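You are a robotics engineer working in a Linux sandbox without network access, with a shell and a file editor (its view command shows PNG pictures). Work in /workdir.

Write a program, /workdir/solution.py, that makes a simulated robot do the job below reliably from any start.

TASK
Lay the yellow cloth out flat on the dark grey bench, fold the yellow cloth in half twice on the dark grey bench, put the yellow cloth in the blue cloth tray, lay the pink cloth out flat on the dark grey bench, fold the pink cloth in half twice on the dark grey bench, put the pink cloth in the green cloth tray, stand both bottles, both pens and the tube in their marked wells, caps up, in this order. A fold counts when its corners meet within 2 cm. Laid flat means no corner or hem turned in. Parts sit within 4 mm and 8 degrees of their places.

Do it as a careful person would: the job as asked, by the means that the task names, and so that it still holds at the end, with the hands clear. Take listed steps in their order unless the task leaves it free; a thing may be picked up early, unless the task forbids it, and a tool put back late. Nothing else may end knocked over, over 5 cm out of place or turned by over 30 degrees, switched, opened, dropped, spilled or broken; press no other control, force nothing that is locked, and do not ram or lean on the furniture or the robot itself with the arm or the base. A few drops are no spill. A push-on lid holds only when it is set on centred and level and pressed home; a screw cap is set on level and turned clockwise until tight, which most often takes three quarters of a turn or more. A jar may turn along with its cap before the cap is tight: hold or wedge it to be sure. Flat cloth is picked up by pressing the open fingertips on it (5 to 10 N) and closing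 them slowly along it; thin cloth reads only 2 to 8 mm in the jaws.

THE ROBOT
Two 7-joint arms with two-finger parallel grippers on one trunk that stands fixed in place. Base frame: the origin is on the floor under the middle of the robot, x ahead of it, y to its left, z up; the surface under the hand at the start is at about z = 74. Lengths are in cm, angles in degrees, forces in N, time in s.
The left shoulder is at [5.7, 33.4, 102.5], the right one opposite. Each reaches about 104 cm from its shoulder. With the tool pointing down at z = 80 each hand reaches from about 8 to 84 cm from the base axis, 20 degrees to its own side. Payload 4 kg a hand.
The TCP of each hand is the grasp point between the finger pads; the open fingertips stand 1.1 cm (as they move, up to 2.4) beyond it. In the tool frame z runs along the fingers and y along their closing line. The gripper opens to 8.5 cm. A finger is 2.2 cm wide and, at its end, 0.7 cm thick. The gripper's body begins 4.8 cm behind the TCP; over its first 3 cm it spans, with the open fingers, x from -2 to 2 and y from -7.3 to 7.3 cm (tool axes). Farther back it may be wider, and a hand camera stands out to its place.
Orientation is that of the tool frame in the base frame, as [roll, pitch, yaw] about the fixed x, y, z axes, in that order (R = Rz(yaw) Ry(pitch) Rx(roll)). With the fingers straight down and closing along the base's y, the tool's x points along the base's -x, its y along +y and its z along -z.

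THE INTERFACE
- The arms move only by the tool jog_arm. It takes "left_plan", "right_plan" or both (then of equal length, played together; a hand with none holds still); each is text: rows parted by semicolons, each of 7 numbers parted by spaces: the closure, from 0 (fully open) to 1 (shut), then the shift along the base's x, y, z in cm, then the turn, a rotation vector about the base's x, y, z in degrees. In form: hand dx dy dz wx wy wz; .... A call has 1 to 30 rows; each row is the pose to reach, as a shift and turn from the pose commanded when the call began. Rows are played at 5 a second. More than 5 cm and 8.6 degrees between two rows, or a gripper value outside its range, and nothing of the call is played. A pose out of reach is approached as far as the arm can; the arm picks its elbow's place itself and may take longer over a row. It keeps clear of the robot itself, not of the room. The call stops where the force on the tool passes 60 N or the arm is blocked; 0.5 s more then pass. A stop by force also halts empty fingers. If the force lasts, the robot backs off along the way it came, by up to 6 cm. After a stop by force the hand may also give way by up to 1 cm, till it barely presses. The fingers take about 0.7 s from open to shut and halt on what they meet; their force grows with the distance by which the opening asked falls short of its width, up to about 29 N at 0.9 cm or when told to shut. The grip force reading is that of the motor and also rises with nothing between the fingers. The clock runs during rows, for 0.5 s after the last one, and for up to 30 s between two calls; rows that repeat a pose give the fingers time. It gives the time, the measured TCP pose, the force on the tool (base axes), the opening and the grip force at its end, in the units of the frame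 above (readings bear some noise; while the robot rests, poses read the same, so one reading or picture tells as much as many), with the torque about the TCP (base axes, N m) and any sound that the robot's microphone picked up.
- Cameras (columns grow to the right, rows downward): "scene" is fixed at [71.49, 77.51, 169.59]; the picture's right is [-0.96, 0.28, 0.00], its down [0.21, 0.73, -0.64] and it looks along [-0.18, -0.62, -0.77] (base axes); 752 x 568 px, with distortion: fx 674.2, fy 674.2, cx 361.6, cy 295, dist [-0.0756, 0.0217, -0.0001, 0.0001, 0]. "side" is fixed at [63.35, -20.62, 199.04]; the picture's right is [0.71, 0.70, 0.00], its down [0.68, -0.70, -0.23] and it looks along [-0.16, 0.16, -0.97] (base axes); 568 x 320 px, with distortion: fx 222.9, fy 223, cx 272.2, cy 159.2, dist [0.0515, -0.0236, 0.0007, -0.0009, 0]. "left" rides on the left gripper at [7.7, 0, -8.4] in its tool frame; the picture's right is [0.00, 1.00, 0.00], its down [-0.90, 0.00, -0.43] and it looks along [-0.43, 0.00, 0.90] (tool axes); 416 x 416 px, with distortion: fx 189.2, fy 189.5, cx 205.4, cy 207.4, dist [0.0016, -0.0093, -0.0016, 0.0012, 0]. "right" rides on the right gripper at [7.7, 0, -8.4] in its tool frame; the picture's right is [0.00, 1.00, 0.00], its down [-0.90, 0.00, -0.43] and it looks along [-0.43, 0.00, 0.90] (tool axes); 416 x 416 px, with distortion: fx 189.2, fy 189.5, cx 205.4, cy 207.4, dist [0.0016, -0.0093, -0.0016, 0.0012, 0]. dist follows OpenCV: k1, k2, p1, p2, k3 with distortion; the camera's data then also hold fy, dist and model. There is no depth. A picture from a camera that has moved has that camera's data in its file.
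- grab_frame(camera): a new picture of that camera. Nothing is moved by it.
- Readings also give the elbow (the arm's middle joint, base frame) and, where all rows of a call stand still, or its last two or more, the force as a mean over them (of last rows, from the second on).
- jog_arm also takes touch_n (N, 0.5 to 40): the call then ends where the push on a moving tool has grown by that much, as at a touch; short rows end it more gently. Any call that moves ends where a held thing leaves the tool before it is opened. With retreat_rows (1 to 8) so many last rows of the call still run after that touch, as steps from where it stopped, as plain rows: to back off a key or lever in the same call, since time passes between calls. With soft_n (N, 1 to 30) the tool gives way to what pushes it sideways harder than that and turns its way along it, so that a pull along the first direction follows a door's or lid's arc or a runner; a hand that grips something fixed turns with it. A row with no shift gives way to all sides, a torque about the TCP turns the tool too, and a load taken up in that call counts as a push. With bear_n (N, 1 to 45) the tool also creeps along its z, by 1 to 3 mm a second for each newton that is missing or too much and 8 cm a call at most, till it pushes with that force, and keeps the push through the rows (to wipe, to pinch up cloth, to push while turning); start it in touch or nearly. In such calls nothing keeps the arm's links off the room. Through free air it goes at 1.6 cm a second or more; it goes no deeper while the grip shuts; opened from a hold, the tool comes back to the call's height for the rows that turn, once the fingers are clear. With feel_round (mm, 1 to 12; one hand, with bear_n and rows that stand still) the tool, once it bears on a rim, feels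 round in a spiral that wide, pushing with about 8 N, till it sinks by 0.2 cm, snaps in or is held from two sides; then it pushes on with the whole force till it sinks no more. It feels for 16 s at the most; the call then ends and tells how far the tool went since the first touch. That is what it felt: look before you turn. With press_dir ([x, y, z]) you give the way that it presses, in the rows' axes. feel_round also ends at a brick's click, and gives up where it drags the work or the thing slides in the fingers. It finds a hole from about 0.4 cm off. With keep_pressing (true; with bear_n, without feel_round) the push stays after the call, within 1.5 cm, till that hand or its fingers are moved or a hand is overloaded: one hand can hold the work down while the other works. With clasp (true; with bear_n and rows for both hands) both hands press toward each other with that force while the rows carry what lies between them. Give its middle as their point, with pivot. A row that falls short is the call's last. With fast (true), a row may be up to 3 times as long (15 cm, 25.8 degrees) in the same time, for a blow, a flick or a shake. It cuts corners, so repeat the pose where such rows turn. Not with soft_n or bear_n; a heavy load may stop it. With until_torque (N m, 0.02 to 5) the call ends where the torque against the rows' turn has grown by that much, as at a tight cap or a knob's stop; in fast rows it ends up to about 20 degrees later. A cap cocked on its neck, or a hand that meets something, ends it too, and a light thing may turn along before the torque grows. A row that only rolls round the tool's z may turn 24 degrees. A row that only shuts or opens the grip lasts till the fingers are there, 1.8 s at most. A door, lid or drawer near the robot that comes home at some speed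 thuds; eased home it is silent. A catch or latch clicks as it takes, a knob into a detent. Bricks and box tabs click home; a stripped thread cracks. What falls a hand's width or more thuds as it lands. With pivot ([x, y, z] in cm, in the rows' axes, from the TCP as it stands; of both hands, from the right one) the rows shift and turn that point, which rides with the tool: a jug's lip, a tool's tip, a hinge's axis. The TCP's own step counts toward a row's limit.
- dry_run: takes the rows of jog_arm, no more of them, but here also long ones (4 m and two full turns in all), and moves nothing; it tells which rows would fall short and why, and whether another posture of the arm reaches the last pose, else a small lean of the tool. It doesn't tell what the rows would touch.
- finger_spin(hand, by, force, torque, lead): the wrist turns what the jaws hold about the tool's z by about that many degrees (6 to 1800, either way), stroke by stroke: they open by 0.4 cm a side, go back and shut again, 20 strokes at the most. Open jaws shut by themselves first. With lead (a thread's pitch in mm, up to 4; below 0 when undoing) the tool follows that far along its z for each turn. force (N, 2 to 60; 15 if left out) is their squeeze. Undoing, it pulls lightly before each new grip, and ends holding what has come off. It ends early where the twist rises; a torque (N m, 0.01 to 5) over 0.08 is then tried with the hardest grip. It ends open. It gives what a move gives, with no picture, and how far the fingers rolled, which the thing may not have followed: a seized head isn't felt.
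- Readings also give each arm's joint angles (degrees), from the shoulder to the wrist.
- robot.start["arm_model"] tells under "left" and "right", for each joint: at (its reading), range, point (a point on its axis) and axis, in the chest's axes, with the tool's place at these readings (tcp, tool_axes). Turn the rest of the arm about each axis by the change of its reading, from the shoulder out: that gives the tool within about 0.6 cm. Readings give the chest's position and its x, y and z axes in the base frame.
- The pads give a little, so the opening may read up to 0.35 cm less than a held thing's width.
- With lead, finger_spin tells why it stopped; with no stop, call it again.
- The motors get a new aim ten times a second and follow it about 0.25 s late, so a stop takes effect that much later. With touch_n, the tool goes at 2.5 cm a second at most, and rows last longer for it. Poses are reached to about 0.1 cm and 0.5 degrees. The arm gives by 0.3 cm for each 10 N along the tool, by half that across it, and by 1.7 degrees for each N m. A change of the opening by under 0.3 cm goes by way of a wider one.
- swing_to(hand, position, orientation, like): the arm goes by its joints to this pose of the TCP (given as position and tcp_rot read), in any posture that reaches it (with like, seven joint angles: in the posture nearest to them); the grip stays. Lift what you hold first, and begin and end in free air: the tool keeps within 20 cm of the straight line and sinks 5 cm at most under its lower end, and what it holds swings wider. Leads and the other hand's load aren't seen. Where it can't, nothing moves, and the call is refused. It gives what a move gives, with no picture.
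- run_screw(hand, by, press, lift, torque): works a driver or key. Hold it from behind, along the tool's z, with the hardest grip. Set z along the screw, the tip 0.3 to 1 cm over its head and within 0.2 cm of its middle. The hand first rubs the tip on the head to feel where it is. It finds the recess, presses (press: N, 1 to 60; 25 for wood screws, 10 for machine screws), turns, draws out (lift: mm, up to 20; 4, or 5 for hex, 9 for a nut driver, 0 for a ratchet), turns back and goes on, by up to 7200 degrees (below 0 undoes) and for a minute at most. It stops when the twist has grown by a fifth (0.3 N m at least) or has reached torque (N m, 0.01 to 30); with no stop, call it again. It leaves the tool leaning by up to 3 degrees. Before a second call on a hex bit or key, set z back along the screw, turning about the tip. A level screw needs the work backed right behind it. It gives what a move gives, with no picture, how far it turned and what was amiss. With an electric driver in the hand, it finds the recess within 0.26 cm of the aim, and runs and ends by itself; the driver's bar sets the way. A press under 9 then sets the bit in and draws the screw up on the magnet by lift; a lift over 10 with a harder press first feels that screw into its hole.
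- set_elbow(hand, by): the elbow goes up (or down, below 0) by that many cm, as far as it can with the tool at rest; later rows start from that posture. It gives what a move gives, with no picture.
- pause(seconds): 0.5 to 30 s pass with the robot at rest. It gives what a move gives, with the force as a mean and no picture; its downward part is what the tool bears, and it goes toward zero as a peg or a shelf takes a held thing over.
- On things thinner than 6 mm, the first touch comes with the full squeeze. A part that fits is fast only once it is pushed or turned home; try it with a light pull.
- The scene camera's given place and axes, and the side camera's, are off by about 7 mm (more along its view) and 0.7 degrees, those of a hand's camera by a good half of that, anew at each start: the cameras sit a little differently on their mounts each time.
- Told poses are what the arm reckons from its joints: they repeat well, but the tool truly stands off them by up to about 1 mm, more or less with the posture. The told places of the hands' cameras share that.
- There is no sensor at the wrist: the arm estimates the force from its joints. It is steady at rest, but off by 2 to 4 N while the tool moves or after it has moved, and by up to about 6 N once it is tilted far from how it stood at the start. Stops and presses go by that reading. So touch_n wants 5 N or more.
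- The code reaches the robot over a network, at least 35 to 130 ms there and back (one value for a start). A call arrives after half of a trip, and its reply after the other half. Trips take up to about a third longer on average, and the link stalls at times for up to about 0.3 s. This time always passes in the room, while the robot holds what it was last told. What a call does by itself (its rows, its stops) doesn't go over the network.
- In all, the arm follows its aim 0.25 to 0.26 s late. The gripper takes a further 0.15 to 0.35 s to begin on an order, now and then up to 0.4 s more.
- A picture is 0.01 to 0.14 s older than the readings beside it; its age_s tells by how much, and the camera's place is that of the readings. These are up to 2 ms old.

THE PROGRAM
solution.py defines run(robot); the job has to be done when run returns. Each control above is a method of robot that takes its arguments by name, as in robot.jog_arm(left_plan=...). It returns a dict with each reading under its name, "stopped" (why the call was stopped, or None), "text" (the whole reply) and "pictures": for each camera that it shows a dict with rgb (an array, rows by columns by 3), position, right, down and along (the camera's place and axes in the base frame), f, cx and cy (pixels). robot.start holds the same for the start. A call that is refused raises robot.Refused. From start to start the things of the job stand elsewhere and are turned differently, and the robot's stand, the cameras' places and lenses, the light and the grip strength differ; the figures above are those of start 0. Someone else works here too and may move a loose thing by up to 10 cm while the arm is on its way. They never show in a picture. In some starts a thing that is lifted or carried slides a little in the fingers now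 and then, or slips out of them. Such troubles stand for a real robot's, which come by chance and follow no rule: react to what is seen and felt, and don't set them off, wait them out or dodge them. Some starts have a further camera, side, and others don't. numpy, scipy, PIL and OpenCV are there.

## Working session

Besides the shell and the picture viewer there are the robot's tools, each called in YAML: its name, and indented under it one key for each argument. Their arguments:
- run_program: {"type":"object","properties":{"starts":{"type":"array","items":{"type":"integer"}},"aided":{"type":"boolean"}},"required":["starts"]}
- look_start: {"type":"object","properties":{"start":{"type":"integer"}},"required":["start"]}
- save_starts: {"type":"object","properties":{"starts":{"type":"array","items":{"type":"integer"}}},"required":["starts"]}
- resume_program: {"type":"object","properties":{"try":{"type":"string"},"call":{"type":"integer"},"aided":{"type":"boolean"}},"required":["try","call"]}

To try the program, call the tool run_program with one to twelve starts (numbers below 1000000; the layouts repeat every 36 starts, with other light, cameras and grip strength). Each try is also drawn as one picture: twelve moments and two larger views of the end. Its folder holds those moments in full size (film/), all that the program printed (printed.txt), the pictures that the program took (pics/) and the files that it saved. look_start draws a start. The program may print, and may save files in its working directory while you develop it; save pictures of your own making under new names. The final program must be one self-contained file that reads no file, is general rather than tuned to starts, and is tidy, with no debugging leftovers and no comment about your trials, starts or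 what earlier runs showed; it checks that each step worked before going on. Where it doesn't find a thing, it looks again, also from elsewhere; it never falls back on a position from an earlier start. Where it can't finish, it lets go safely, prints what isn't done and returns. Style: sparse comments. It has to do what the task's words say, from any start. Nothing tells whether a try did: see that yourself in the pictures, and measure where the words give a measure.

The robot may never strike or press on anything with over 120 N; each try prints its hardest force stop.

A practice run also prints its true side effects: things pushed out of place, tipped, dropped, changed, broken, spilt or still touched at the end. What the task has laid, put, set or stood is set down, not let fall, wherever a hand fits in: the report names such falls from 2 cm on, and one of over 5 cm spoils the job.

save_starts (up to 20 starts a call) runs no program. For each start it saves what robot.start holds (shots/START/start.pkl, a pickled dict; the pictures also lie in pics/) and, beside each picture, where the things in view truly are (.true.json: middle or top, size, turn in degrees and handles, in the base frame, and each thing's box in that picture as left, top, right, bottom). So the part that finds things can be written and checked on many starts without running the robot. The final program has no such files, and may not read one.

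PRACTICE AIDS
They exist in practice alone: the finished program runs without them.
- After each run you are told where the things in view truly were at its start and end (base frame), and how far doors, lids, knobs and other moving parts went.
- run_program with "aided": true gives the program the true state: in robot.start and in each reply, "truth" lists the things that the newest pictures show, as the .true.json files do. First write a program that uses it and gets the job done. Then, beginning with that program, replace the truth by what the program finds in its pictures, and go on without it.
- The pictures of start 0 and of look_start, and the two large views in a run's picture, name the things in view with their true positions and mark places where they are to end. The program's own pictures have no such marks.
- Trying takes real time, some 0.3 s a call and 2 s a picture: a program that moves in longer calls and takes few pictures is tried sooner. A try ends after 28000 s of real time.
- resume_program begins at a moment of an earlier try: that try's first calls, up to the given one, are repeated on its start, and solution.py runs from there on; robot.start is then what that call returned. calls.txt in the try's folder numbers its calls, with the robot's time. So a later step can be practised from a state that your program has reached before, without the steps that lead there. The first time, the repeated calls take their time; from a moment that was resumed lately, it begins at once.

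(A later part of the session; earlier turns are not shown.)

run_program:
  starts: [73,77,83,86,88,90,92,95,97,98,101,102]
  aided: true

```text
start 73: the program ran to its end; ended at 1638 s after 669 calls; force stops 0; side effects: pink cloth is still touched; picture: runs/056_start73/film.png
truly, at the start (base frame, cm): yellow cloth middle [59.3, 11.5, 75.8], its own corners [[49.8, 13.5, 74.1], [53.0, 6.2, 74.1], [65.7, 11.9, 74.1], [58.2, 19.6, 74.1]], 31% lying open; dark grey bench top [58.8, 2.0, 74.0], turned -90.0 degrees; blue cloth tray top [59.3, -29.5, 74.4], turned -90.0 degrees; pink cloth middle [59.9, -9.4, 75.6], its own corners [[51.3, -13.9, 74.1], [58.2, -11.3, 74.1], [70.6, -13.4, 74.1], [59.1, -13.7, 74.9]], 30% lying open; green cloth tray top [36.8, -29.5, 74.4], turned -90.0 degrees; kit block middle [58.5, 33.6, 75.5], turned -76.0 degrees; alcohol bottle middle [47.9, 48.0, 78.7], turned 178.0 degrees; cleaner bottle middle [31.6, 20.6, 78.7], turned 7.0 degrees; swab tube middle [40.6, 38.6, 78.1], turned -144.0 degrees; flux pen middle [46.7, 26.4, 74.8], turned -9.0 degrees; oil pen middle [31.5, 34.1, 74.8], turned 36.0 degrees; blue cloth tray middle [59.3, -29.5, 75.2], turned -90.0 degrees; green cloth tray middle [36.8, -29.5, 75.2], turned -90.0 degrees
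truly, at the end (base frame, cm): yellow cloth middle [59.6, -29.1, 74.9], its own corners [[65.9, -22.1, 74.8], [66.1, -22.9, 74.8], [66.4, -23.1, 74.5], [65.4, -22.2, 74.6]], 27% lying open; dark grey bench top [58.8, 2.0, 74.0], turned -90.0 degrees; blue cloth tray top [59.3, -29.5, 74.4], turned -90.0 degrees; pink cloth middle [44.7, -2.1, 74.5], its own corners [[37.5, 10.9, 77.6], [39.1, -14.6, 75.7], [53.2, -16.5, 74.1], [51.7, 7.7, 76.3]], 66% lying open; green cloth tray top [36.8, -29.5, 74.4], turned -90.0 degrees; kit block middle [58.5, 33.6, 75.5], turned -76.0 degrees; alcohol bottle middle [47.9, 48.0, 78.7], turned 178.0 degrees; cleaner bottle middle [31.6, 20.6, 78.7], turned 7.0 degrees; swab tube middle [40.6, 38.6, 78.1], turned -144.0 degrees; flux pen middle [46.7, 26.4, 74.8], turned -9.0 degrees; oil pen middle [31.5, 34.1, 74.8], turned 36.0 degrees; blue cloth tray middle [59.3, -29.5, 75.2], turned -90.0 degrees; green cloth tray middle [36.8, -29.5, 75.2], turned -90.0 degrees; tissue box middle [88.3, -22.0, 76.7], turned -91.0 degrees; finger cot box middle [88.8, -37.0, 77.5], turned -90.0 degrees
TIME UP ['the pink cloth']

start 77: the program ran to its end; ended at 1555 s after 595 calls; force stops 0; side effects: pink cloth is still touched; picture: runs/056_start77/film.png
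truly, at the start (base frame, cm): yellow cloth middle [56.5, 6.1, 75.9], its own corners [[48.1, 11.0, 74.1], [52.8, 3.3, 74.1], [64.8, 7.2, 74.1], [57.0, 13.1, 74.4]], 30% lying open; dark grey bench top [58.8, -3.0, 74.0], turned -90.0 degrees; blue cloth tray top [59.3, -34.5, 74.4], turned -90.0 degrees; pink cloth middle [59.5, -12.9, 75.6], its own corners [[49.5, -17.2, 74.1], [56.6, -14.5, 74.1], [69.3, -20.6, 74.1], [59.6, -17.4, 75.1]], 31% lying open; green cloth tray top [36.8, -34.5, 74.4], turned -90.0 degrees; kit block middle [61.2, 26.8, 75.5], turned -175.0 degrees; alcohol bottle middle [49.9, 44.7, 78.7], turned -121.0 degrees; cleaner bottle middle [41.3, 38.4, 78.7], turned 79.0 degrees; swab tube middle [43.0, 31.4, 78.1], turned 76.0 degrees; flux pen middle [37.6, 26.9, 74.8], turned 3.0 degrees; oil pen middle [33.1, 31.9, 74.8], turned -7.0 degrees; blue cloth tray middle [59.3, -34.5, 75.2], turned -90.0 degrees; green cloth tray middle [36.8, -34.5, 75.2], turned -90.0 degrees; black plug middle [50.4, 56.3, 74.6], turned -90.0 degrees; black plug middle [50.4, 62.7, 74.6], turned -90.0 degrees; black test lead middle [37.1, 59.5, 74.3]
truly, at the end (base frame, cm): yellow cloth middle [59.0, -34.0, 74.8], its own corners [[52.0, -28.3, 74.5], [52.7, -27.4, 75.2], [52.6, -27.3, 75.4], [53.0, -27.7, 75.8]], 27% lying open; dark grey bench top [58.8, -3.0, 74.0], turned -90.0 degrees; blue cloth tray top [59.3, -34.5, 74.4], turned -90.0 degrees; pink cloth middle [20.0, -6.9, 91.1], its own corners [[18.6, -20.5, 78.4], [21.9, -20.3, 99.3], [22.0, 7.2, 98.9], [18.7, 5.0, 78.8]], 15% lying open; green cloth tray top [36.8, -34.5, 74.4], turned -90.0 degrees; kit block middle [61.2, 26.8, 75.5], turned -175.0 degrees; alcohol bottle middle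 [49.9, 44.7, 78.7], turned -121.0 degrees; cleaner bottle middle [41.3, 38.4, 78.7], turned 79.0 degrees; swab tube middle [43.0, 31.4, 78.1], turned 76.0 degrees; flux pen middle [37.6, 26.9, 74.8], turned 3.0 degrees; oil pen middle [33.1, 31.9, 74.8], turned -7.0 degrees; green cloth tray middle [36.8, -34.5, 75.2], turned -90.0 degrees
TIME UP ['the pink cloth']

start 83: the program ran to its end; ended at 1620 s after 676 calls; force stops 0; side effects: pink cloth is still touched; picture: runs/056_start83/film.png
truly, at the start (base frame, cm): yellow cloth middle [49.9, -2.5, 75.6], its own corners [[41.0, -1.1, 74.1], [40.2, -8.1, 74.1], [59.0, -1.0, 74.1], [50.1, 5.5, 74.3]], 33% lying open; dark grey bench top [53.8, -13.0, 74.0], turned -90.0 degrees; blue cloth tray top [54.3, -44.5, 74.4], turned -90.0 degrees; pink cloth middle [59.2, -23.6, 75.6], its own corners [[50.3, -27.5, 74.1], [57.6, -25.3, 74.1], [68.2, -31.3, 74.1], [58.5, -27.3, 74.6]], 30% lying open; green cloth tray top [31.8, -44.5, 74.4], turned -90.0 degrees; kit block middle [64.9, 12.8, 75.5], turned 171.0 degrees; alcohol bottle middle [45.9, 26.8, 78.7], turned -109.0 degrees; cleaner bottle middle [27.2, 7.2, 78.7], turned 147.0 degrees; swab tube middle [51.0, 14.4, 78.1], turned -132.0 degrees; flux pen middle [39.1, 9.7, 74.8], turned 26.0 degrees; oil pen middle [26.5, 19.0, 74.8], turned 2.0 degrees; blue cloth tray middle [54.3, -44.5, 75.2], turned -90.0 degrees; green cloth tray middle [31.8, -44.5, 75.2], turned -90.0 degrees; black plug middle [45.4, 46.3, 74.6], turned -90.0 degrees
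truly, at the end (base frame, cm): yellow cloth middle [54.3, -44.1, 74.9], its own corners [[48.2, -37.5, 75.1], [47.8, -37.7, 75.4], [47.3, -38.3, 74.5], [48.1, -37.5, 74.9]], 26% lying open; dark grey bench top [53.8, -13.0, 74.0], turned -90.0 degrees; blue cloth tray top [54.3, -44.5, 74.4], turned -90.0 degrees; pink cloth middle [43.0, -13.7, 74.4], its own corners [[38.5, 0.2, 74.1], [38.5, -0.5, 74.1], [37.6, -27.6, 74.1], [37.4, -27.1, 74.2]], 45% lying open; green cloth tray top [31.8, -44.5, 74.4], turned -90.0 degrees; kit block middle [64.9, 12.8, 75.5], turned 171.0 degrees; alcohol bottle middle [45.9, 26.8, 78.7], turned -109.0 degrees; cleaner bottle middle [27.2, 7.2, 78.7], turned 147.0 degrees; swab tube middle [51.0, 14.4, 78.1], turned -132.0 degrees; flux pen middle [36.0, 13.7, 74.8], turned 26.0 degrees; oil pen middle [26.5, 19.0, 74.8], turned 2.0 degrees; black plug middle [45.4, 46.3, 74.6], turned -90.0 degrees; black test lead middle [32.1, 49.5, 74.3]; black plug middle [45.4, 52.7, 74.6], turned -90.0 degrees; red plug middle [45.4, 59.1, 74.6], turned -90.0 degrees; right test fixture middle [59.6, 54.5, 80.6], turned -90.0 degrees
TIME UP ['the pink cloth']

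start 86: the program ran to its end; ended at 780 s after 344 calls; force stops 0; side effects: none; picture: runs/056_start86/film.png
truly, at the start (base frame, cm): yellow cloth middle [65.8, 1.6, 76.2], its own corners [[58.0, 3.4, 74.1], [57.9, -3.9, 75.9], [74.0, 4.2, 74.1], [64.3, 8.7, 75.5]], 27% lying open; dark grey bench top [63.8, -13.0, 74.0], turned -90.0 degrees; blue cloth tray top [64.3, -44.5, 74.4], turned -90.0 degrees; pink cloth middle [59.2, -22.8, 75.7], its own corners [[50.9, -27.9, 74.1], [57.3, -25.2, 74.1], [68.0, -30.5, 74.2], [59.1, -28.5, 76.1]], 31% lying open; green cloth tray top [41.8, -44.5, 74.4], turned -90.0 degrees; kit block middle [67.9, 18.1, 75.5], turned -92.0 degrees; alcohol bottle middle [54.3, 12.8, 78.7], turned -88.0 degrees; cleaner bottle middle [48.2, 12.6, 78.7], turned 167.0 degrees; swab tube middle [53.1, 25.2, 78.1], turned 168.0 degrees; flux pen middle [41.8, 18.6, 74.8], turned 10.0 degrees; oil pen middle [34.8, 24.6, 74.8], turned 23.0 degrees; black plug middle [55.4, 46.3, 74.6], turned -90.0 degrees; green cloth tray middle [41.8, -44.5, 75.2], turned -90.0 degrees; black test lead middle [42.1, 49.5, 74.3]; black plug middle [55.4, 52.7, 74.6], turned -90.0 degrees
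truly, at the end (base frame, cm): yellow cloth middle [64.0, -44.0, 74.8], its own corners [[70.7, -37.5, 74.9], [70.5, -37.2, 74.7], [69.8, -37.2, 74.6], [70.1, -37.7, 74.5]], 28% lying open; dark grey bench top [63.8, -13.0, 74.0], turned -90.0 degrees; blue cloth tray top [64.3, -44.5, 74.4], turned -90.0 degrees; pink cloth middle [42.2, -44.0, 74.8], its own corners [[48.8, -37.4, 74.8], [48.3, -38.1, 75.0], [49.2, -38.2, 74.5], [48.6, -37.6, 74.6]], 26% lying open; green cloth tray top [41.8, -44.5, 74.4], turned -90.0 degrees; kit block middle [68.0, 18.1, 75.5], turned -92.0 degrees; alcohol bottle middle [70.9, 23.4, 79.2], turned -89.0 degrees; cleaner bottle middle [70.7, 17.9, 79.2], turned 165.0 degrees; swab tube middle [70.4, 12.2, 78.6], turned 168.0 degrees; flux pen middle [65.6, 20.9, 80.7], turned -58.0 degrees; oil pen middle [65.4, 15.2, 80.7], turned -11.0 degrees; green cloth tray middle [41.8, -44.5, 75.2], turned -90.0 degrees; black test lead middle [42.1, 49.5, 74.3]; black plug middle [55.4, 46.3, 74.6], turned -90.0 degrees; black plug middle [55.4, 52.7, 74.6], turned -90.0 degrees; red test lead middle [42.1, 62.3, 74.3]

start 88: the program ran to its end; ended at 1310 s after 555 calls; force stops 0; side effects: none; picture: runs/056_start88/film.png
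truly, at the start (base frame, cm): yellow cloth middle [59.6, 4.9, 75.9], its own corners [[51.7, 7.8, 74.1], [50.9, 0.5, 75.1], [69.0, 3.5, 74.1], [60.3, 12.8, 74.4]], 32% lying open; dark grey bench top [58.8, -3.0, 74.0], turned -90.0 degrees; blue cloth tray top [59.3, -34.5, 74.4], turned -90.0 degrees; pink cloth middle [59.8, -13.4, 75.8], its own corners [[50.8, -16.3, 74.1], [58.0, -14.4, 74.1], [68.8, -20.2, 74.1], [55.9, -16.5, 77.0]], 27% lying open; green cloth tray top [36.8, -34.5, 74.4], turned -90.0 degrees; kit block middle [63.0, 26.2, 75.5], turned -52.0 degrees; alcohol bottle middle [43.0, 30.9, 78.7], turned 66.0 degrees; cleaner bottle middle [35.5, 40.6, 78.7], turned -43.0 degrees; swab tube middle [44.2, 17.9, 78.1], turned -108.0 degrees; flux pen middle [36.2, 29.5, 74.8], turned -3.0 degrees; oil pen middle [27.1, 31.5, 74.8], turned -6.0 degrees; green cloth tray middle [36.8, -34.5, 75.2], turned -90.0 degrees; blue cloth tray middle [59.3, -34.5, 75.2], turned -90.0 degrees
truly, at the end (base frame, cm): yellow cloth middle [46.5, -7.9, 75.6], its own corners [[52.7, 1.0, 74.5], [52.5, 0.8, 75.8], [43.7, -13.8, 74.1], [48.0, -13.3, 74.7]], 33% lying open; dark grey bench top [58.8, -3.0, 74.0], turned -90.0 degrees; blue cloth tray top [59.3, -34.5, 74.4], turned -90.0 degrees; pink cloth middle [83.1, -9.7, 75.7], its own corners [[75.3, -11.2, 74.2], [88.5, -6.2, 74.3], [76.1, -13.9, 75.9], [76.7, -16.3, 75.6]], 26% lying open; green cloth tray top [36.8, -34.5, 74.4], turned -90.0 degrees; kit block middle [63.0, 26.2, 75.5], turned -52.0 degrees; alcohol bottle middle [43.0, 30.9, 78.7], turned 66.0 degrees; cleaner bottle middle [35.5, 40.6, 78.7], turned -43.0 degrees; swab tube middle [44.2, 17.9, 78.1], turned -108.0 degrees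; flux pen middle [36.2, 29.5, 74.8], turned -3.0 degrees; oil pen middle [27.1, 31.5, 74.8], turned -6.0 degrees; green cloth tray middle [36.8, -34.5, 75.2], turned -90.0 degrees; blue cloth tray middle [59.3, -34.5, 75.2], turned -90.0 degrees; black plug middle [50.4, 56.3, 74.6], turned -90.0 degrees; black test lead middle [37.1, 59.5, 74.3]; black plug middle [50.4, 62.7, 74.6], turned -90.0 degrees
Stopped: the yellow cloth would not lie flat and fold neatly into its tray. Not done: the yellow cloth, the pink cloth, the alcohol bottle, the cleaner bottle, the flux pen, the oil pen, the swab tube.

start 90: the program ran to its end; ended at 1348 s after 566 calls; force stops 0; side effects: none; picture: runs/056_start90/film.png
truly, at the start (base frame, cm): yellow cloth middle [65.9, 11.1, 75.8], its own corners [[57.0, 13.4, 74.1], [65.3, 7.0, 74.1], [73.4, 15.5, 74.1], [63.0, 18.3, 75.2]], 28% lying open; dark grey bench top [58.8, 2.0, 74.0], turned -90.0 degrees; blue cloth tray top [59.3, -29.5, 74.4], turned -90.0 degrees; pink cloth middle [56.9, -8.6, 75.6], its own corners [[49.3, -13.7, 74.1], [56.6, -11.4, 74.1], [65.7, -15.5, 74.1], [56.5, -12.4, 75.3]], 30% lying open; green cloth tray top [36.8, -29.5, 74.4], turned -90.0 degrees; kit block middle [73.4, 31.1, 75.5], turned -165.0 degrees; alcohol bottle middle [42.7, 27.7, 78.7], turned -8.0 degrees; cleaner bottle middle [44.1, 42.5, 78.7], turned 66.0 degrees; swab tube middle [43.6, 20.1, 78.1], turned 14.0 degrees; flux pen middle [36.0, 26.7, 74.8], turned 9.0 degrees; oil pen middle [28.4, 31.6, 74.8], turned 3.0 degrees; green cloth tray middle [36.8, -29.5, 75.2], turned -90.0 degrees; blue cloth tray middle [59.3, -29.5, 75.2], turned -90.0 degrees; black plug middle [50.3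, 61.3, 74.6], turned -90.0 degrees
truly, at the end (base frame, cm): yellow cloth middle [56.1, -2.7, 75.2], its own corners [[54.1, 7.8, 74.1], [54.0, -15.8, 75.0], [44.5, -6.6, 74.1], [57.8, 10.0, 74.1]], 37% lying open; dark grey bench top [58.8, 2.0, 74.0], turned -90.0 degrees; blue cloth tray top [59.3, -29.5, 74.4], turned -90.0 degrees; pink cloth middle [80.6, -8.0, 75.6], its own corners [[76.6, -9.9, 75.0], [88.5, -4.7, 74.1], [85.1, -13.3, 74.1], [81.7, -15.4, 75.0]], 26% lying open; green cloth tray top [36.8, -29.5, 74.4], turned -90.0 degrees; kit block middle [73.4, 31.1, 75.5], turned -165.0 degrees; alcohol bottle middle [42.7, 27.7, 78.7], turned -8.0 degrees; cleaner bottle middle [44.1, 42.5, 78.7], turned 66.0 degrees; swab tube middle [43.6, 20.1, 78.1], turned 14.0 degrees; flux pen middle [36.0, 26.7, 74.8], turned 9.0 degrees; oil pen middle [28.4, 31.6, 74.8], turned 3.0 degrees; green cloth tray middle [36.8, -29.5, 75.2], turned -90.0 degrees; blue cloth tray middle [59.3, -29.5, 75.2], turned -90.0 degrees; black plug middle [50.3, 61.3, 74.6], turned -90.0 degrees; black test lead middle [37.1, 64.5, 74.3]; black plug middle [50.3, 67.7, 74.6], turned -90.0 degrees
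Stopped: the yellow cloth would not lie flat and fold neatly into its tray. Not done: the yellow cloth, the pink cloth, the alcohol bottle, the cleaner bottle, the flux pen, the oil pen, the swab tube.

start 92: the program ran to its end; ended at 1420 s after 588 calls; force stops 0; side effects: none; picture: runs/056_start92/film.png
truly, at the start (base frame, cm): yellow cloth middle [68.1, 13.8, 76.0], its own corners [[60.8, 18.7, 74.1], [57.6, 11.4, 74.6], [77.1, 12.2, 74.1], [68.7, 21.2, 74.5]], 30% lying open; dark grey bench top [68.8, 2.0, 74.0], turned -90.0 degrees; blue cloth tray top [69.3, -29.5, 74.4], turned -90.0 degrees; pink cloth middle [69.1, -7.5, 75.9], its own corners [[62.2, -13.7, 74.1], [69.5, -9.8, 74.1], [79.9, -10.3, 74.1], [69.9, -11.2, 77.1]], 29% lying open; green cloth tray top [46.8, -29.5, 74.4], turned -90.0 degrees; kit block middle [64.4, 33.0, 75.5], turned 170.0 degrees; alcohol bottle middle [55.6, 17.3, 78.7], turned 45.0 degrees; cleaner bottle middle [50.6, 30.4, 78.7], turned -5.0 degrees; swab tube middle [50.3, 40.1, 78.1], turned 34.0 degrees; flux pen middle [45.3, 29.4, 74.8], turned 2.0 degrees; oil pen middle [38.0, 26.3, 74.8], turned 21.0 degrees; black plug middle [60.3, 61.3, 74.6], turned -90.0 degrees; green cloth tray middle [46.8, -29.5, 75.2], turned -90.0 degrees; black test lead middle [47.1, 64.5, 74.3]; black plug middle [60.3, 67.7, 74.6], turned -90.0 degrees
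truly, at the end (base frame, cm): yellow cloth middle [51.3, -2.9, 74.2], its own corners [[39.0, 12.0, 74.2], [65.9, 9.0, 74.1], [63.5, -17.8, 74.1], [37.6, -14.5, 75.3]], 99% lying open; dark grey bench top [68.8, 2.0, 74.0], turned -90.0 degrees; blue cloth tray top [69.3, -29.5, 74.4], turned -90.0 degrees; pink cloth middle [89.3, -9.5, 76.0], its own corners [[87.8, -4.3, 74.1], [84.9, -9.1, 74.1], [97.6, -16.9, 74.1], [88.8, -14.8, 76.7]], 21% lying open; green cloth tray top [46.8, -29.5, 74.4], turned -90.0 degrees; kit block middle [64.4, 33.0, 75.5], turned 170.0 degrees; alcohol bottle middle [53.2, 21.1, 78.7], turned 46.0 degrees; cleaner bottle middle [50.6, 30.4, 78.7], turned -5.0 degrees; swab tube middle [50.3, 40.1, 78.1], turned 34.0 degrees; flux pen middle [45.3, 29.4, 74.8], turned 2.0 degrees; oil pen middle [38.2, 26.4, 74.8], turned -159.0 degrees; green cloth tray middle [46.8, -29.5, 75.2], turned -90.0 degrees; black test lead middle [47.1, 64.5, 74.3]; blue cloth tray middle [69.3, -29.5, 75.2], turned -90.0 degrees; black plug middle [60.3, 61.3, 74.6], turned -90.0 degrees
Stopped: the yellow cloth would not lie flat and fold neatly into its tray. Not done: the yellow cloth, the pink cloth, the alcohol bottle, the cleaner bottle, the flux pen, the oil pen, the swab tube.

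start 95: the program ran to its end; ended at 1640 s after 677 calls; force stops 0; side effects: none; picture: runs/056_start95/film.png
truly, at the start (base frame, cm): yellow cloth middle [68.6, -0.1, 75.9], its own corners [[60.3, 2.9, 74.1], [59.8, -4.6, 74.4], [75.9, -0.2, 74.1], [68.4, 7.8, 74.3]], 29% lying open; dark grey bench top [68.8, -8.0, 74.0], turned -90.0 degrees; blue cloth tray top [69.3, -39.5, 74.4], turned -90.0 degrees; pink cloth middle [73.2, -18.4, 75.6], its own corners [[64.7, -23.0, 74.1], [71.8, -20.4, 74.1], [81.7, -26.6, 74.1], [73.3, -20.7, 75.6]], 32% lying open; green cloth tray top [46.8, -39.5, 74.4], turned -90.0 degrees; kit block middle [71.1, 17.2, 75.5], turned -176.0 degrees; alcohol bottle middle [55.7, 13.9, 78.7], turned 171.0 degrees; cleaner bottle middle [49.8, 14.0, 78.7], turned 54.0 degrees; swab tube middle [74.9, 36.0, 78.1], turned 152.0 degrees; flux pen middle [51.5, 25.8, 74.8], turned -15.0 degrees; oil pen middle [39.0, 28.0, 74.8], turned 18.0 degrees; green cloth tray middle [46.8, -39.5, 75.2], turned -90.0 degrees; blue cloth tray middle [69.3, -39.5, 75.2], turned -90.0 degrees; black plug middle [60.4, 51.3, 74.6], turned -90.0 degrees
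truly, at the end (base frame, cm): yellow cloth middle [69.7, -39.1, 74.8], its own corners [[76.0, -32.2, 75.1], [76.0, -32.3, 74.9], [76.1, -33.1, 74.5], [75.9, -32.7, 75.3]], 27% lying open; dark grey bench top [68.8, -8.0, 74.0], turned -90.0 degrees; blue cloth tray top [69.4, -39.5, 74.4], turned -90.0 degrees; pink cloth middle [51.8, -10.4, 74.3], its own corners [[59.1, -23.0, 74.1], [57.7, 2.9, 74.9], [57.8, 3.6, 74.1], [59.0, -22.7, 74.1]], 51% lying open; green cloth tray top [46.8, -39.6, 74.4], turned -90.0 degrees; kit block middle [71.1, 17.2, 75.5], turned -176.0 degrees; alcohol bottle middle [55.7, 13.9, 78.7], turned 171.0 degrees; cleaner bottle middle [49.8, 14.0, 78.7], turned 54.0 degrees; swab tube middle [74.9, 36.0, 78.1], turned 152.0 degrees; flux pen middle [51.5, 25.8, 74.8], turned -15.0 degrees; oil pen middle [39.0, 28.0, 74.8], turned 18.0 degrees; green cloth tray middle [46.8, -39.6, 75.2], turned -90.0 degrees; black test lead middle [47.1, 54.5, 74.3]; black plug middle [60.4, 51.3, 74.6], turned -90.0 degrees; black plug middle [60.4, 57.7, 74.6], turned -90.0 degrees; blue cloth tray middle [69.4, -39.5, 75.2], turned -90.0 degrees
Stopped: the pink cloth would not lie flat and fold neatly into its tray. Not done: the pink cloth, the alcohol bottle, the cleaner bottle, the flux pen, the oil pen, the swab tube.

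start 97: the program ran to its end; ended at 1678 s after 728 calls; force stops 0; side effects: pink cloth is still touched; picture: runs/056_start97/film.png
truly, at the start (base frame, cm): yellow cloth middle [65.1, 6.2, 75.7], its own corners [[57.3, 9.5, 74.1], [55.6, 2.9, 76.1], [74.4, 4.2, 74.1], [68.0, 14.1, 74.2]], 31% lying open; dark grey bench top [58.8, -3.0, 74.0], turned -90.0 degrees; blue cloth tray top [59.3, -34.5, 74.4], turned -90.0 degrees; pink cloth middle [59.4, -13.1, 75.7], its own corners [[51.6, -18.3, 74.1], [58.4, -14.7, 74.1], [67.7, -20.1, 74.1], [58.3, -17.4, 75.6]], 28% lying open; green cloth tray top [36.8, -34.5, 74.4], turned -90.0 degrees; kit block middle [55.3, 25.6, 75.5], turned -158.0 degrees; alcohol bottle middle [33.4, 14.5, 78.7], turned 103.0 degrees; cleaner bottle middle [50.0, 4.8, 78.7], turned 102.0 degrees; swab tube middle [34.4, 41.2, 78.1], turned -24.0 degrees; flux pen middle [40.8, 28.2, 74.8], turned 7.0 degrees; oil pen middle [34.5, 24.5, 74.8], turned 5.0 degrees; blue cloth tray middle [59.3, -34.5, 75.2], turned -90.0 degrees; green cloth tray middle [36.8, -34.5, 75.2], turned -90.0 degrees
truly, at the end (base frame, cm): yellow cloth middle [59.2, -33.9, 74.8], its own corners [[53.4, -26.8, 74.6], [53.1, -26.8, 74.8], [52.9, -27.2, 75.4], [52.6, -27.9, 74.5]], 26% lying open; dark grey bench top [58.8, -3.0, 74.0], turned -90.0 degrees; blue cloth tray top [59.3, -34.5, 74.4], turned -90.0 degrees; pink cloth middle [56.3, -5.3, 74.8], its own corners [[61.9, -10.4, 75.7], [62.1, -10.3, 74.5], [57.6, 11.5, 74.1], [57.7, 6.1, 74.1]], 34% lying open; green cloth tray top [36.8, -34.5, 74.4], turned -90.0 degrees; kit block middle [55.3, 25.6, 75.5], turned -158.0 degrees; alcohol bottle middle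 [42.6, 16.1, 78.7], turned 103.0 degrees; cleaner bottle middle [46.9, 35.6, 78.7], turned 102.0 degrees; swab tube middle [34.4, 41.2, 78.1], turned -24.0 degrees; flux pen middle [40.8, 28.2, 74.8], turned 7.0 degrees; oil pen middle [34.5, 24.5, 74.8], turned 5.0 degrees; blue cloth tray middle [59.3, -34.5, 75.2], turned -90.0 degrees; tissue box middle [88.3, -27.0, 76.7], turned -91.0 degrees; green cloth tray middle [36.8, -34.5, 75.2], turned -90.0 degrees; finger cot box middle [88.8, -42.0, 77.5], turned -90.0 degrees
TIME UP ['the pink cloth']

start 98: the program ran to its end; ended at 1448 s after 611 calls; force stops 0; side effects: none; picture: runs/056_start98/film.png
truly, at the start (base frame, cm): yellow cloth middle [65.6, 5.2, 75.7], its own corners [[56.8, 8.5, 74.1], [59.7, 0.4, 74.1], [74.4, 3.9, 74.1], [68.3, 13.7, 74.5]], 32% lying open; dark grey bench top [58.8, -3.0, 74.0], turned -90.0 degrees; blue cloth tray top [59.3, -34.5, 74.4], turned -90.0 degrees; pink cloth middle [65.8, -12.2, 75.8], its own corners [[55.8, -14.9, 74.1], [63.9, -13.6, 74.1], [78.6, -17.4, 74.1], [63.5, -16.2, 76.1]], 30% lying open; green cloth tray top [36.8, -34.5, 74.4], turned -90.0 degrees; kit block middle [68.2, 32.7, 75.5], turned 110.0 degrees; alcohol bottle middle [33.9, 4.2, 78.7], turned -151.0 degrees; cleaner bottle middle [49.5, 40.2, 78.7], turned -64.0 degrees; swab tube middle [31.0, 15.4, 78.1], turned -52.0 degrees; flux pen middle [43.0, 29.1, 74.8], turned 34.0 degrees; oil pen middle [34.3, 25.7, 74.8], turned -15.0 degrees; blue cloth tray middle [59.3, -34.5, 75.2], turned -90.0 degrees; green cloth tray middle [36.8, -34.5, 75.2], turned -90.0 degrees
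truly, at the end (base frame, cm): yellow cloth middle [50.7, -4.4, 74.6], its own corners [[43.4, 1.3, 74.1], [44.3, 2.2, 74.3], [44.1, 2.0, 74.4], [44.8, -0.8, 74.1]], 27% lying open; dark grey bench top [58.8, -3.0, 74.0], turned -90.0 degrees; blue cloth tray top [59.3, -34.5, 74.4], turned -90.0 degrees; pink cloth middle [81.2, -14.6, 75.8], its own corners [[71.2, -14.1, 74.1], [82.7, -15.8, 74.1], [87.8, -20.4, 74.1], [78.2, -17.1, 77.7]], 26% lying open; green cloth tray top [36.8, -34.5, 74.4], turned -90.0 degrees; kit block middle [68.2, 32.7, 75.5], turned 110.0 degrees; alcohol bottle middle [40.7, 17.7, 78.7], turned -152.0 degrees; cleaner bottle middle [49.5, 40.2, 78.7], turned -64.0 degrees; swab tube middle [31.0, 15.4, 78.1], turned -52.0 degrees; flux pen middle [43.0, 29.1, 74.8], turned 34.0 degrees; oil pen middle [34.3, 25.7, 74.8], turned -15.0 degrees; green cloth tray middle [36.8, -34.5, 75.2], turned -90.0 degrees; blue cloth tray middle [59.3, -34.5, 75.2], turned -90.0 degrees; black plug middle [50.4, 56.3, 74.6], turned -90.0 degrees; black test lead middle [37.1, 59.5, 74.3]; black plug middle [50.4, 62.7, 74.6], turned -90.0 degrees
Stopped: the yellow cloth would not lie flat and fold neatly into its tray. Not done: the yellow cloth, the pink cloth, the alcohol bottle, the cleaner bottle, the flux pen, the oil pen, the swab tube.

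start 101: the program ran to its end; ended at 1576 s after 642 calls; force stops 0; side effects: pink cloth is still touched; picture: runs/056_start101/film.png
truly, at the start (base frame, cm): yellow cloth middle [73.0, 18.4, 75.8], its own corners [[64.5, 23.2, 74.1], [67.2, 13.7, 74.2], [79.7, 17.1, 74.1], [75.3, 26.6, 74.3]], 32% lying open; dark grey bench top [68.8, 7.0, 74.0], turned -90.0 degrees; blue cloth tray top [69.3, -24.5, 74.4], turned -90.0 degrees; pink cloth middle [69.1, -3.3, 75.8], its own corners [[59.3, -6.3, 74.1], [66.7, -3.5, 74.1], [81.8, -9.8, 74.1], [67.9, -5.4, 76.1]], 31% lying open; green cloth tray top [46.8, -24.5, 74.4], turned -90.0 degrees; kit block middle [72.7, 40.1, 75.5], turned -119.0 degrees; alcohol bottle middle [40.2, 50.1, 78.7], turned -50.0 degrees; cleaner bottle middle [58.6, 38.4, 78.7], turned -172.0 degrees; swab tube middle [58.2, 30.7, 78.1], turned 19.0 degrees; flux pen middle [48.3, 43.4, 74.8], turned 13.0 degrees; oil pen middle [40.4, 29.1, 74.8], turned -32.0 degrees; green cloth tray middle [46.8, -24.5, 75.2], turned -90.0 degrees; black plug middle [60.4, 66.3, 74.6], turned -90.0 degrees; black test lead middle [47.1, 69.5, 74.3]; blue cloth tray middle [69.3, -24.5, 75.2], turned -90.0 degrees
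truly, at the end (base frame, cm): yellow cloth middle [69.5, -24.5, 74.9], its own corners [[76.0, -18.2, 75.5], [76.3, -18.5, 74.5], [76.4, -18.1, 74.7], [75.3, -18.0, 75.2]], 26% lying open; dark grey bench top [68.8, 7.0, 74.0], turned -90.0 degrees; blue cloth tray top [69.3, -24.5, 74.4], turned -90.0 degrees; pink cloth middle [45.6, 4.0, 74.4], its own corners [[51.4, -10.0, 74.1], [51.7, 17.5, 74.1], [52.0, 18.0, 74.1], [50.8, -8.1, 74.2]], 49% lying open; green cloth tray top [46.5, -25.1, 74.4], turned -89.0 degrees; kit block middle [72.7, 40.1, 75.5], turned -119.0 degrees; alcohol bottle middle [40.2, 50.1, 78.7], turned -50.0 degrees; cleaner bottle middle [58.6, 38.4, 78.7], turned -172.0 degrees; swab tube middle [58.2, 30.7, 78.1], turned 19.0 degrees; flux pen middle [48.3, 43.4, 74.8], turned 13.0 degrees; oil pen middle [40.5, 30.2, 74.8], turned -33.0 degrees; green cloth tray middle [46.5, -25.1, 75.2], turned -89.0 degrees; blue cloth tray middle [69.3, -24.5, 75.2], turned -90.0 degrees
TIME UP ['the pink cloth']

start 102: the program ran to its end; ended at 1379 s after 592 calls; force stops 0; side effects: none; picture: runs/056_start102/film.png
truly, at the start (base frame, cm): yellow cloth middle [49.6, 6.7, 75.8], its own corners [[40.7, 9.8, 74.1], [44.0, 1.8, 74.6], [58.8, 5.6, 74.1], [53.0, 15.0, 74.7]], 32% lying open; dark grey bench top [53.8, -3.0, 74.0], turned -90.0 degrees; blue cloth tray top [54.3, -34.5, 74.4], turned -90.0 degrees; pink cloth middle [62.5, -10.6, 75.6], its own corners [[54.1, -15.2, 74.1], [60.9, -12.6, 74.1], [69.5, -19.3, 74.1], [60.9, -14.0, 74.6]], 31% lying open; green cloth tray top [31.8, -34.5, 74.4], turned -90.0 degrees; kit block middle [61.5, 25.7, 75.5], turned 133.0 degrees; alcohol bottle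 middle [44.2, 42.6, 78.7], turned 176.0 degrees; cleaner bottle middle [32.6, 15.5, 78.7], turned 98.0 degrees; swab tube middle [41.0, 26.2, 78.1], turned -32.0 degrees; flux pen middle [34.0, 25.6, 74.8], turned 2.0 degrees; oil pen middle [27.6, 33.7, 74.8], turned 18.0 degrees; blue cloth tray middle [54.3, -34.5, 75.2], turned -90.0 degrees; green cloth tray middle [31.8, -34.5, 75.2], turned -90.0 degrees; tissue box middle [83.3, -27.0, 76.7], turned -91.0 degrees; black plug middle [45.4, 56.3, 74.6], turned -90.0 degrees
truly, at the end (base frame, cm): yellow cloth middle [36.6, -4.2, 74.6], its own corners [[47.4, 7.0, 74.1], [46.4, 4.1, 74.4], [32.3, -17.7, 74.5], [39.0, -17.9, 75.4]], 51% lying open; dark grey bench top [53.8, -3.0, 74.0], turned -90.0 degrees; blue cloth tray top [54.3, -34.5, 74.4], turned -90.0 degrees; pink cloth middle [81.0, -6.8, 76.5], its own corners [[83.7, 2.9, 75.5], [75.1, -0.4, 74.1], [82.1, -6.2, 74.1], [78.5, -13.5, 74.1]], 24% lying open; green cloth tray top [31.8, -34.5, 74.4], turned -90.0 degrees; kit block middle [61.5, 25.7, 75.5], turned 133.0 degrees; alcohol bottle middle [44.2, 42.6, 78.7], turned 176.0 degrees; cleaner bottle middle [32.6, 15.5, 78.7], turned 98.0 degrees; swab tube middle [41.0, 26.2, 78.1], turned -32.0 degrees; flux pen middle [34.0, 25.6, 74.8], turned 2.0 degrees; oil pen middle [27.6, 33.7, 74.8], turned 18.0 degrees; green cloth tray middle [31.8, -34.5, 75.2], turned -90.0 degrees; blue cloth tray middle [54.3, -34.5, 75.2], turned -90.0 degrees; black plug middle [45.4, 56.3, 74.6], turned -90.0 degrees; black test lead middle [32.1, 59.5, 74.3]; black plug middle [45.4, 62.7, 74.6], turned -90.0 degrees
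Stopped: the yellow cloth would not lie flat and fold neatly into its tray. Not done: the yellow cloth, the pink cloth, the alcohol bottle, the cleaner bottle, the flux pen, the oil pen, the swab tube.
```

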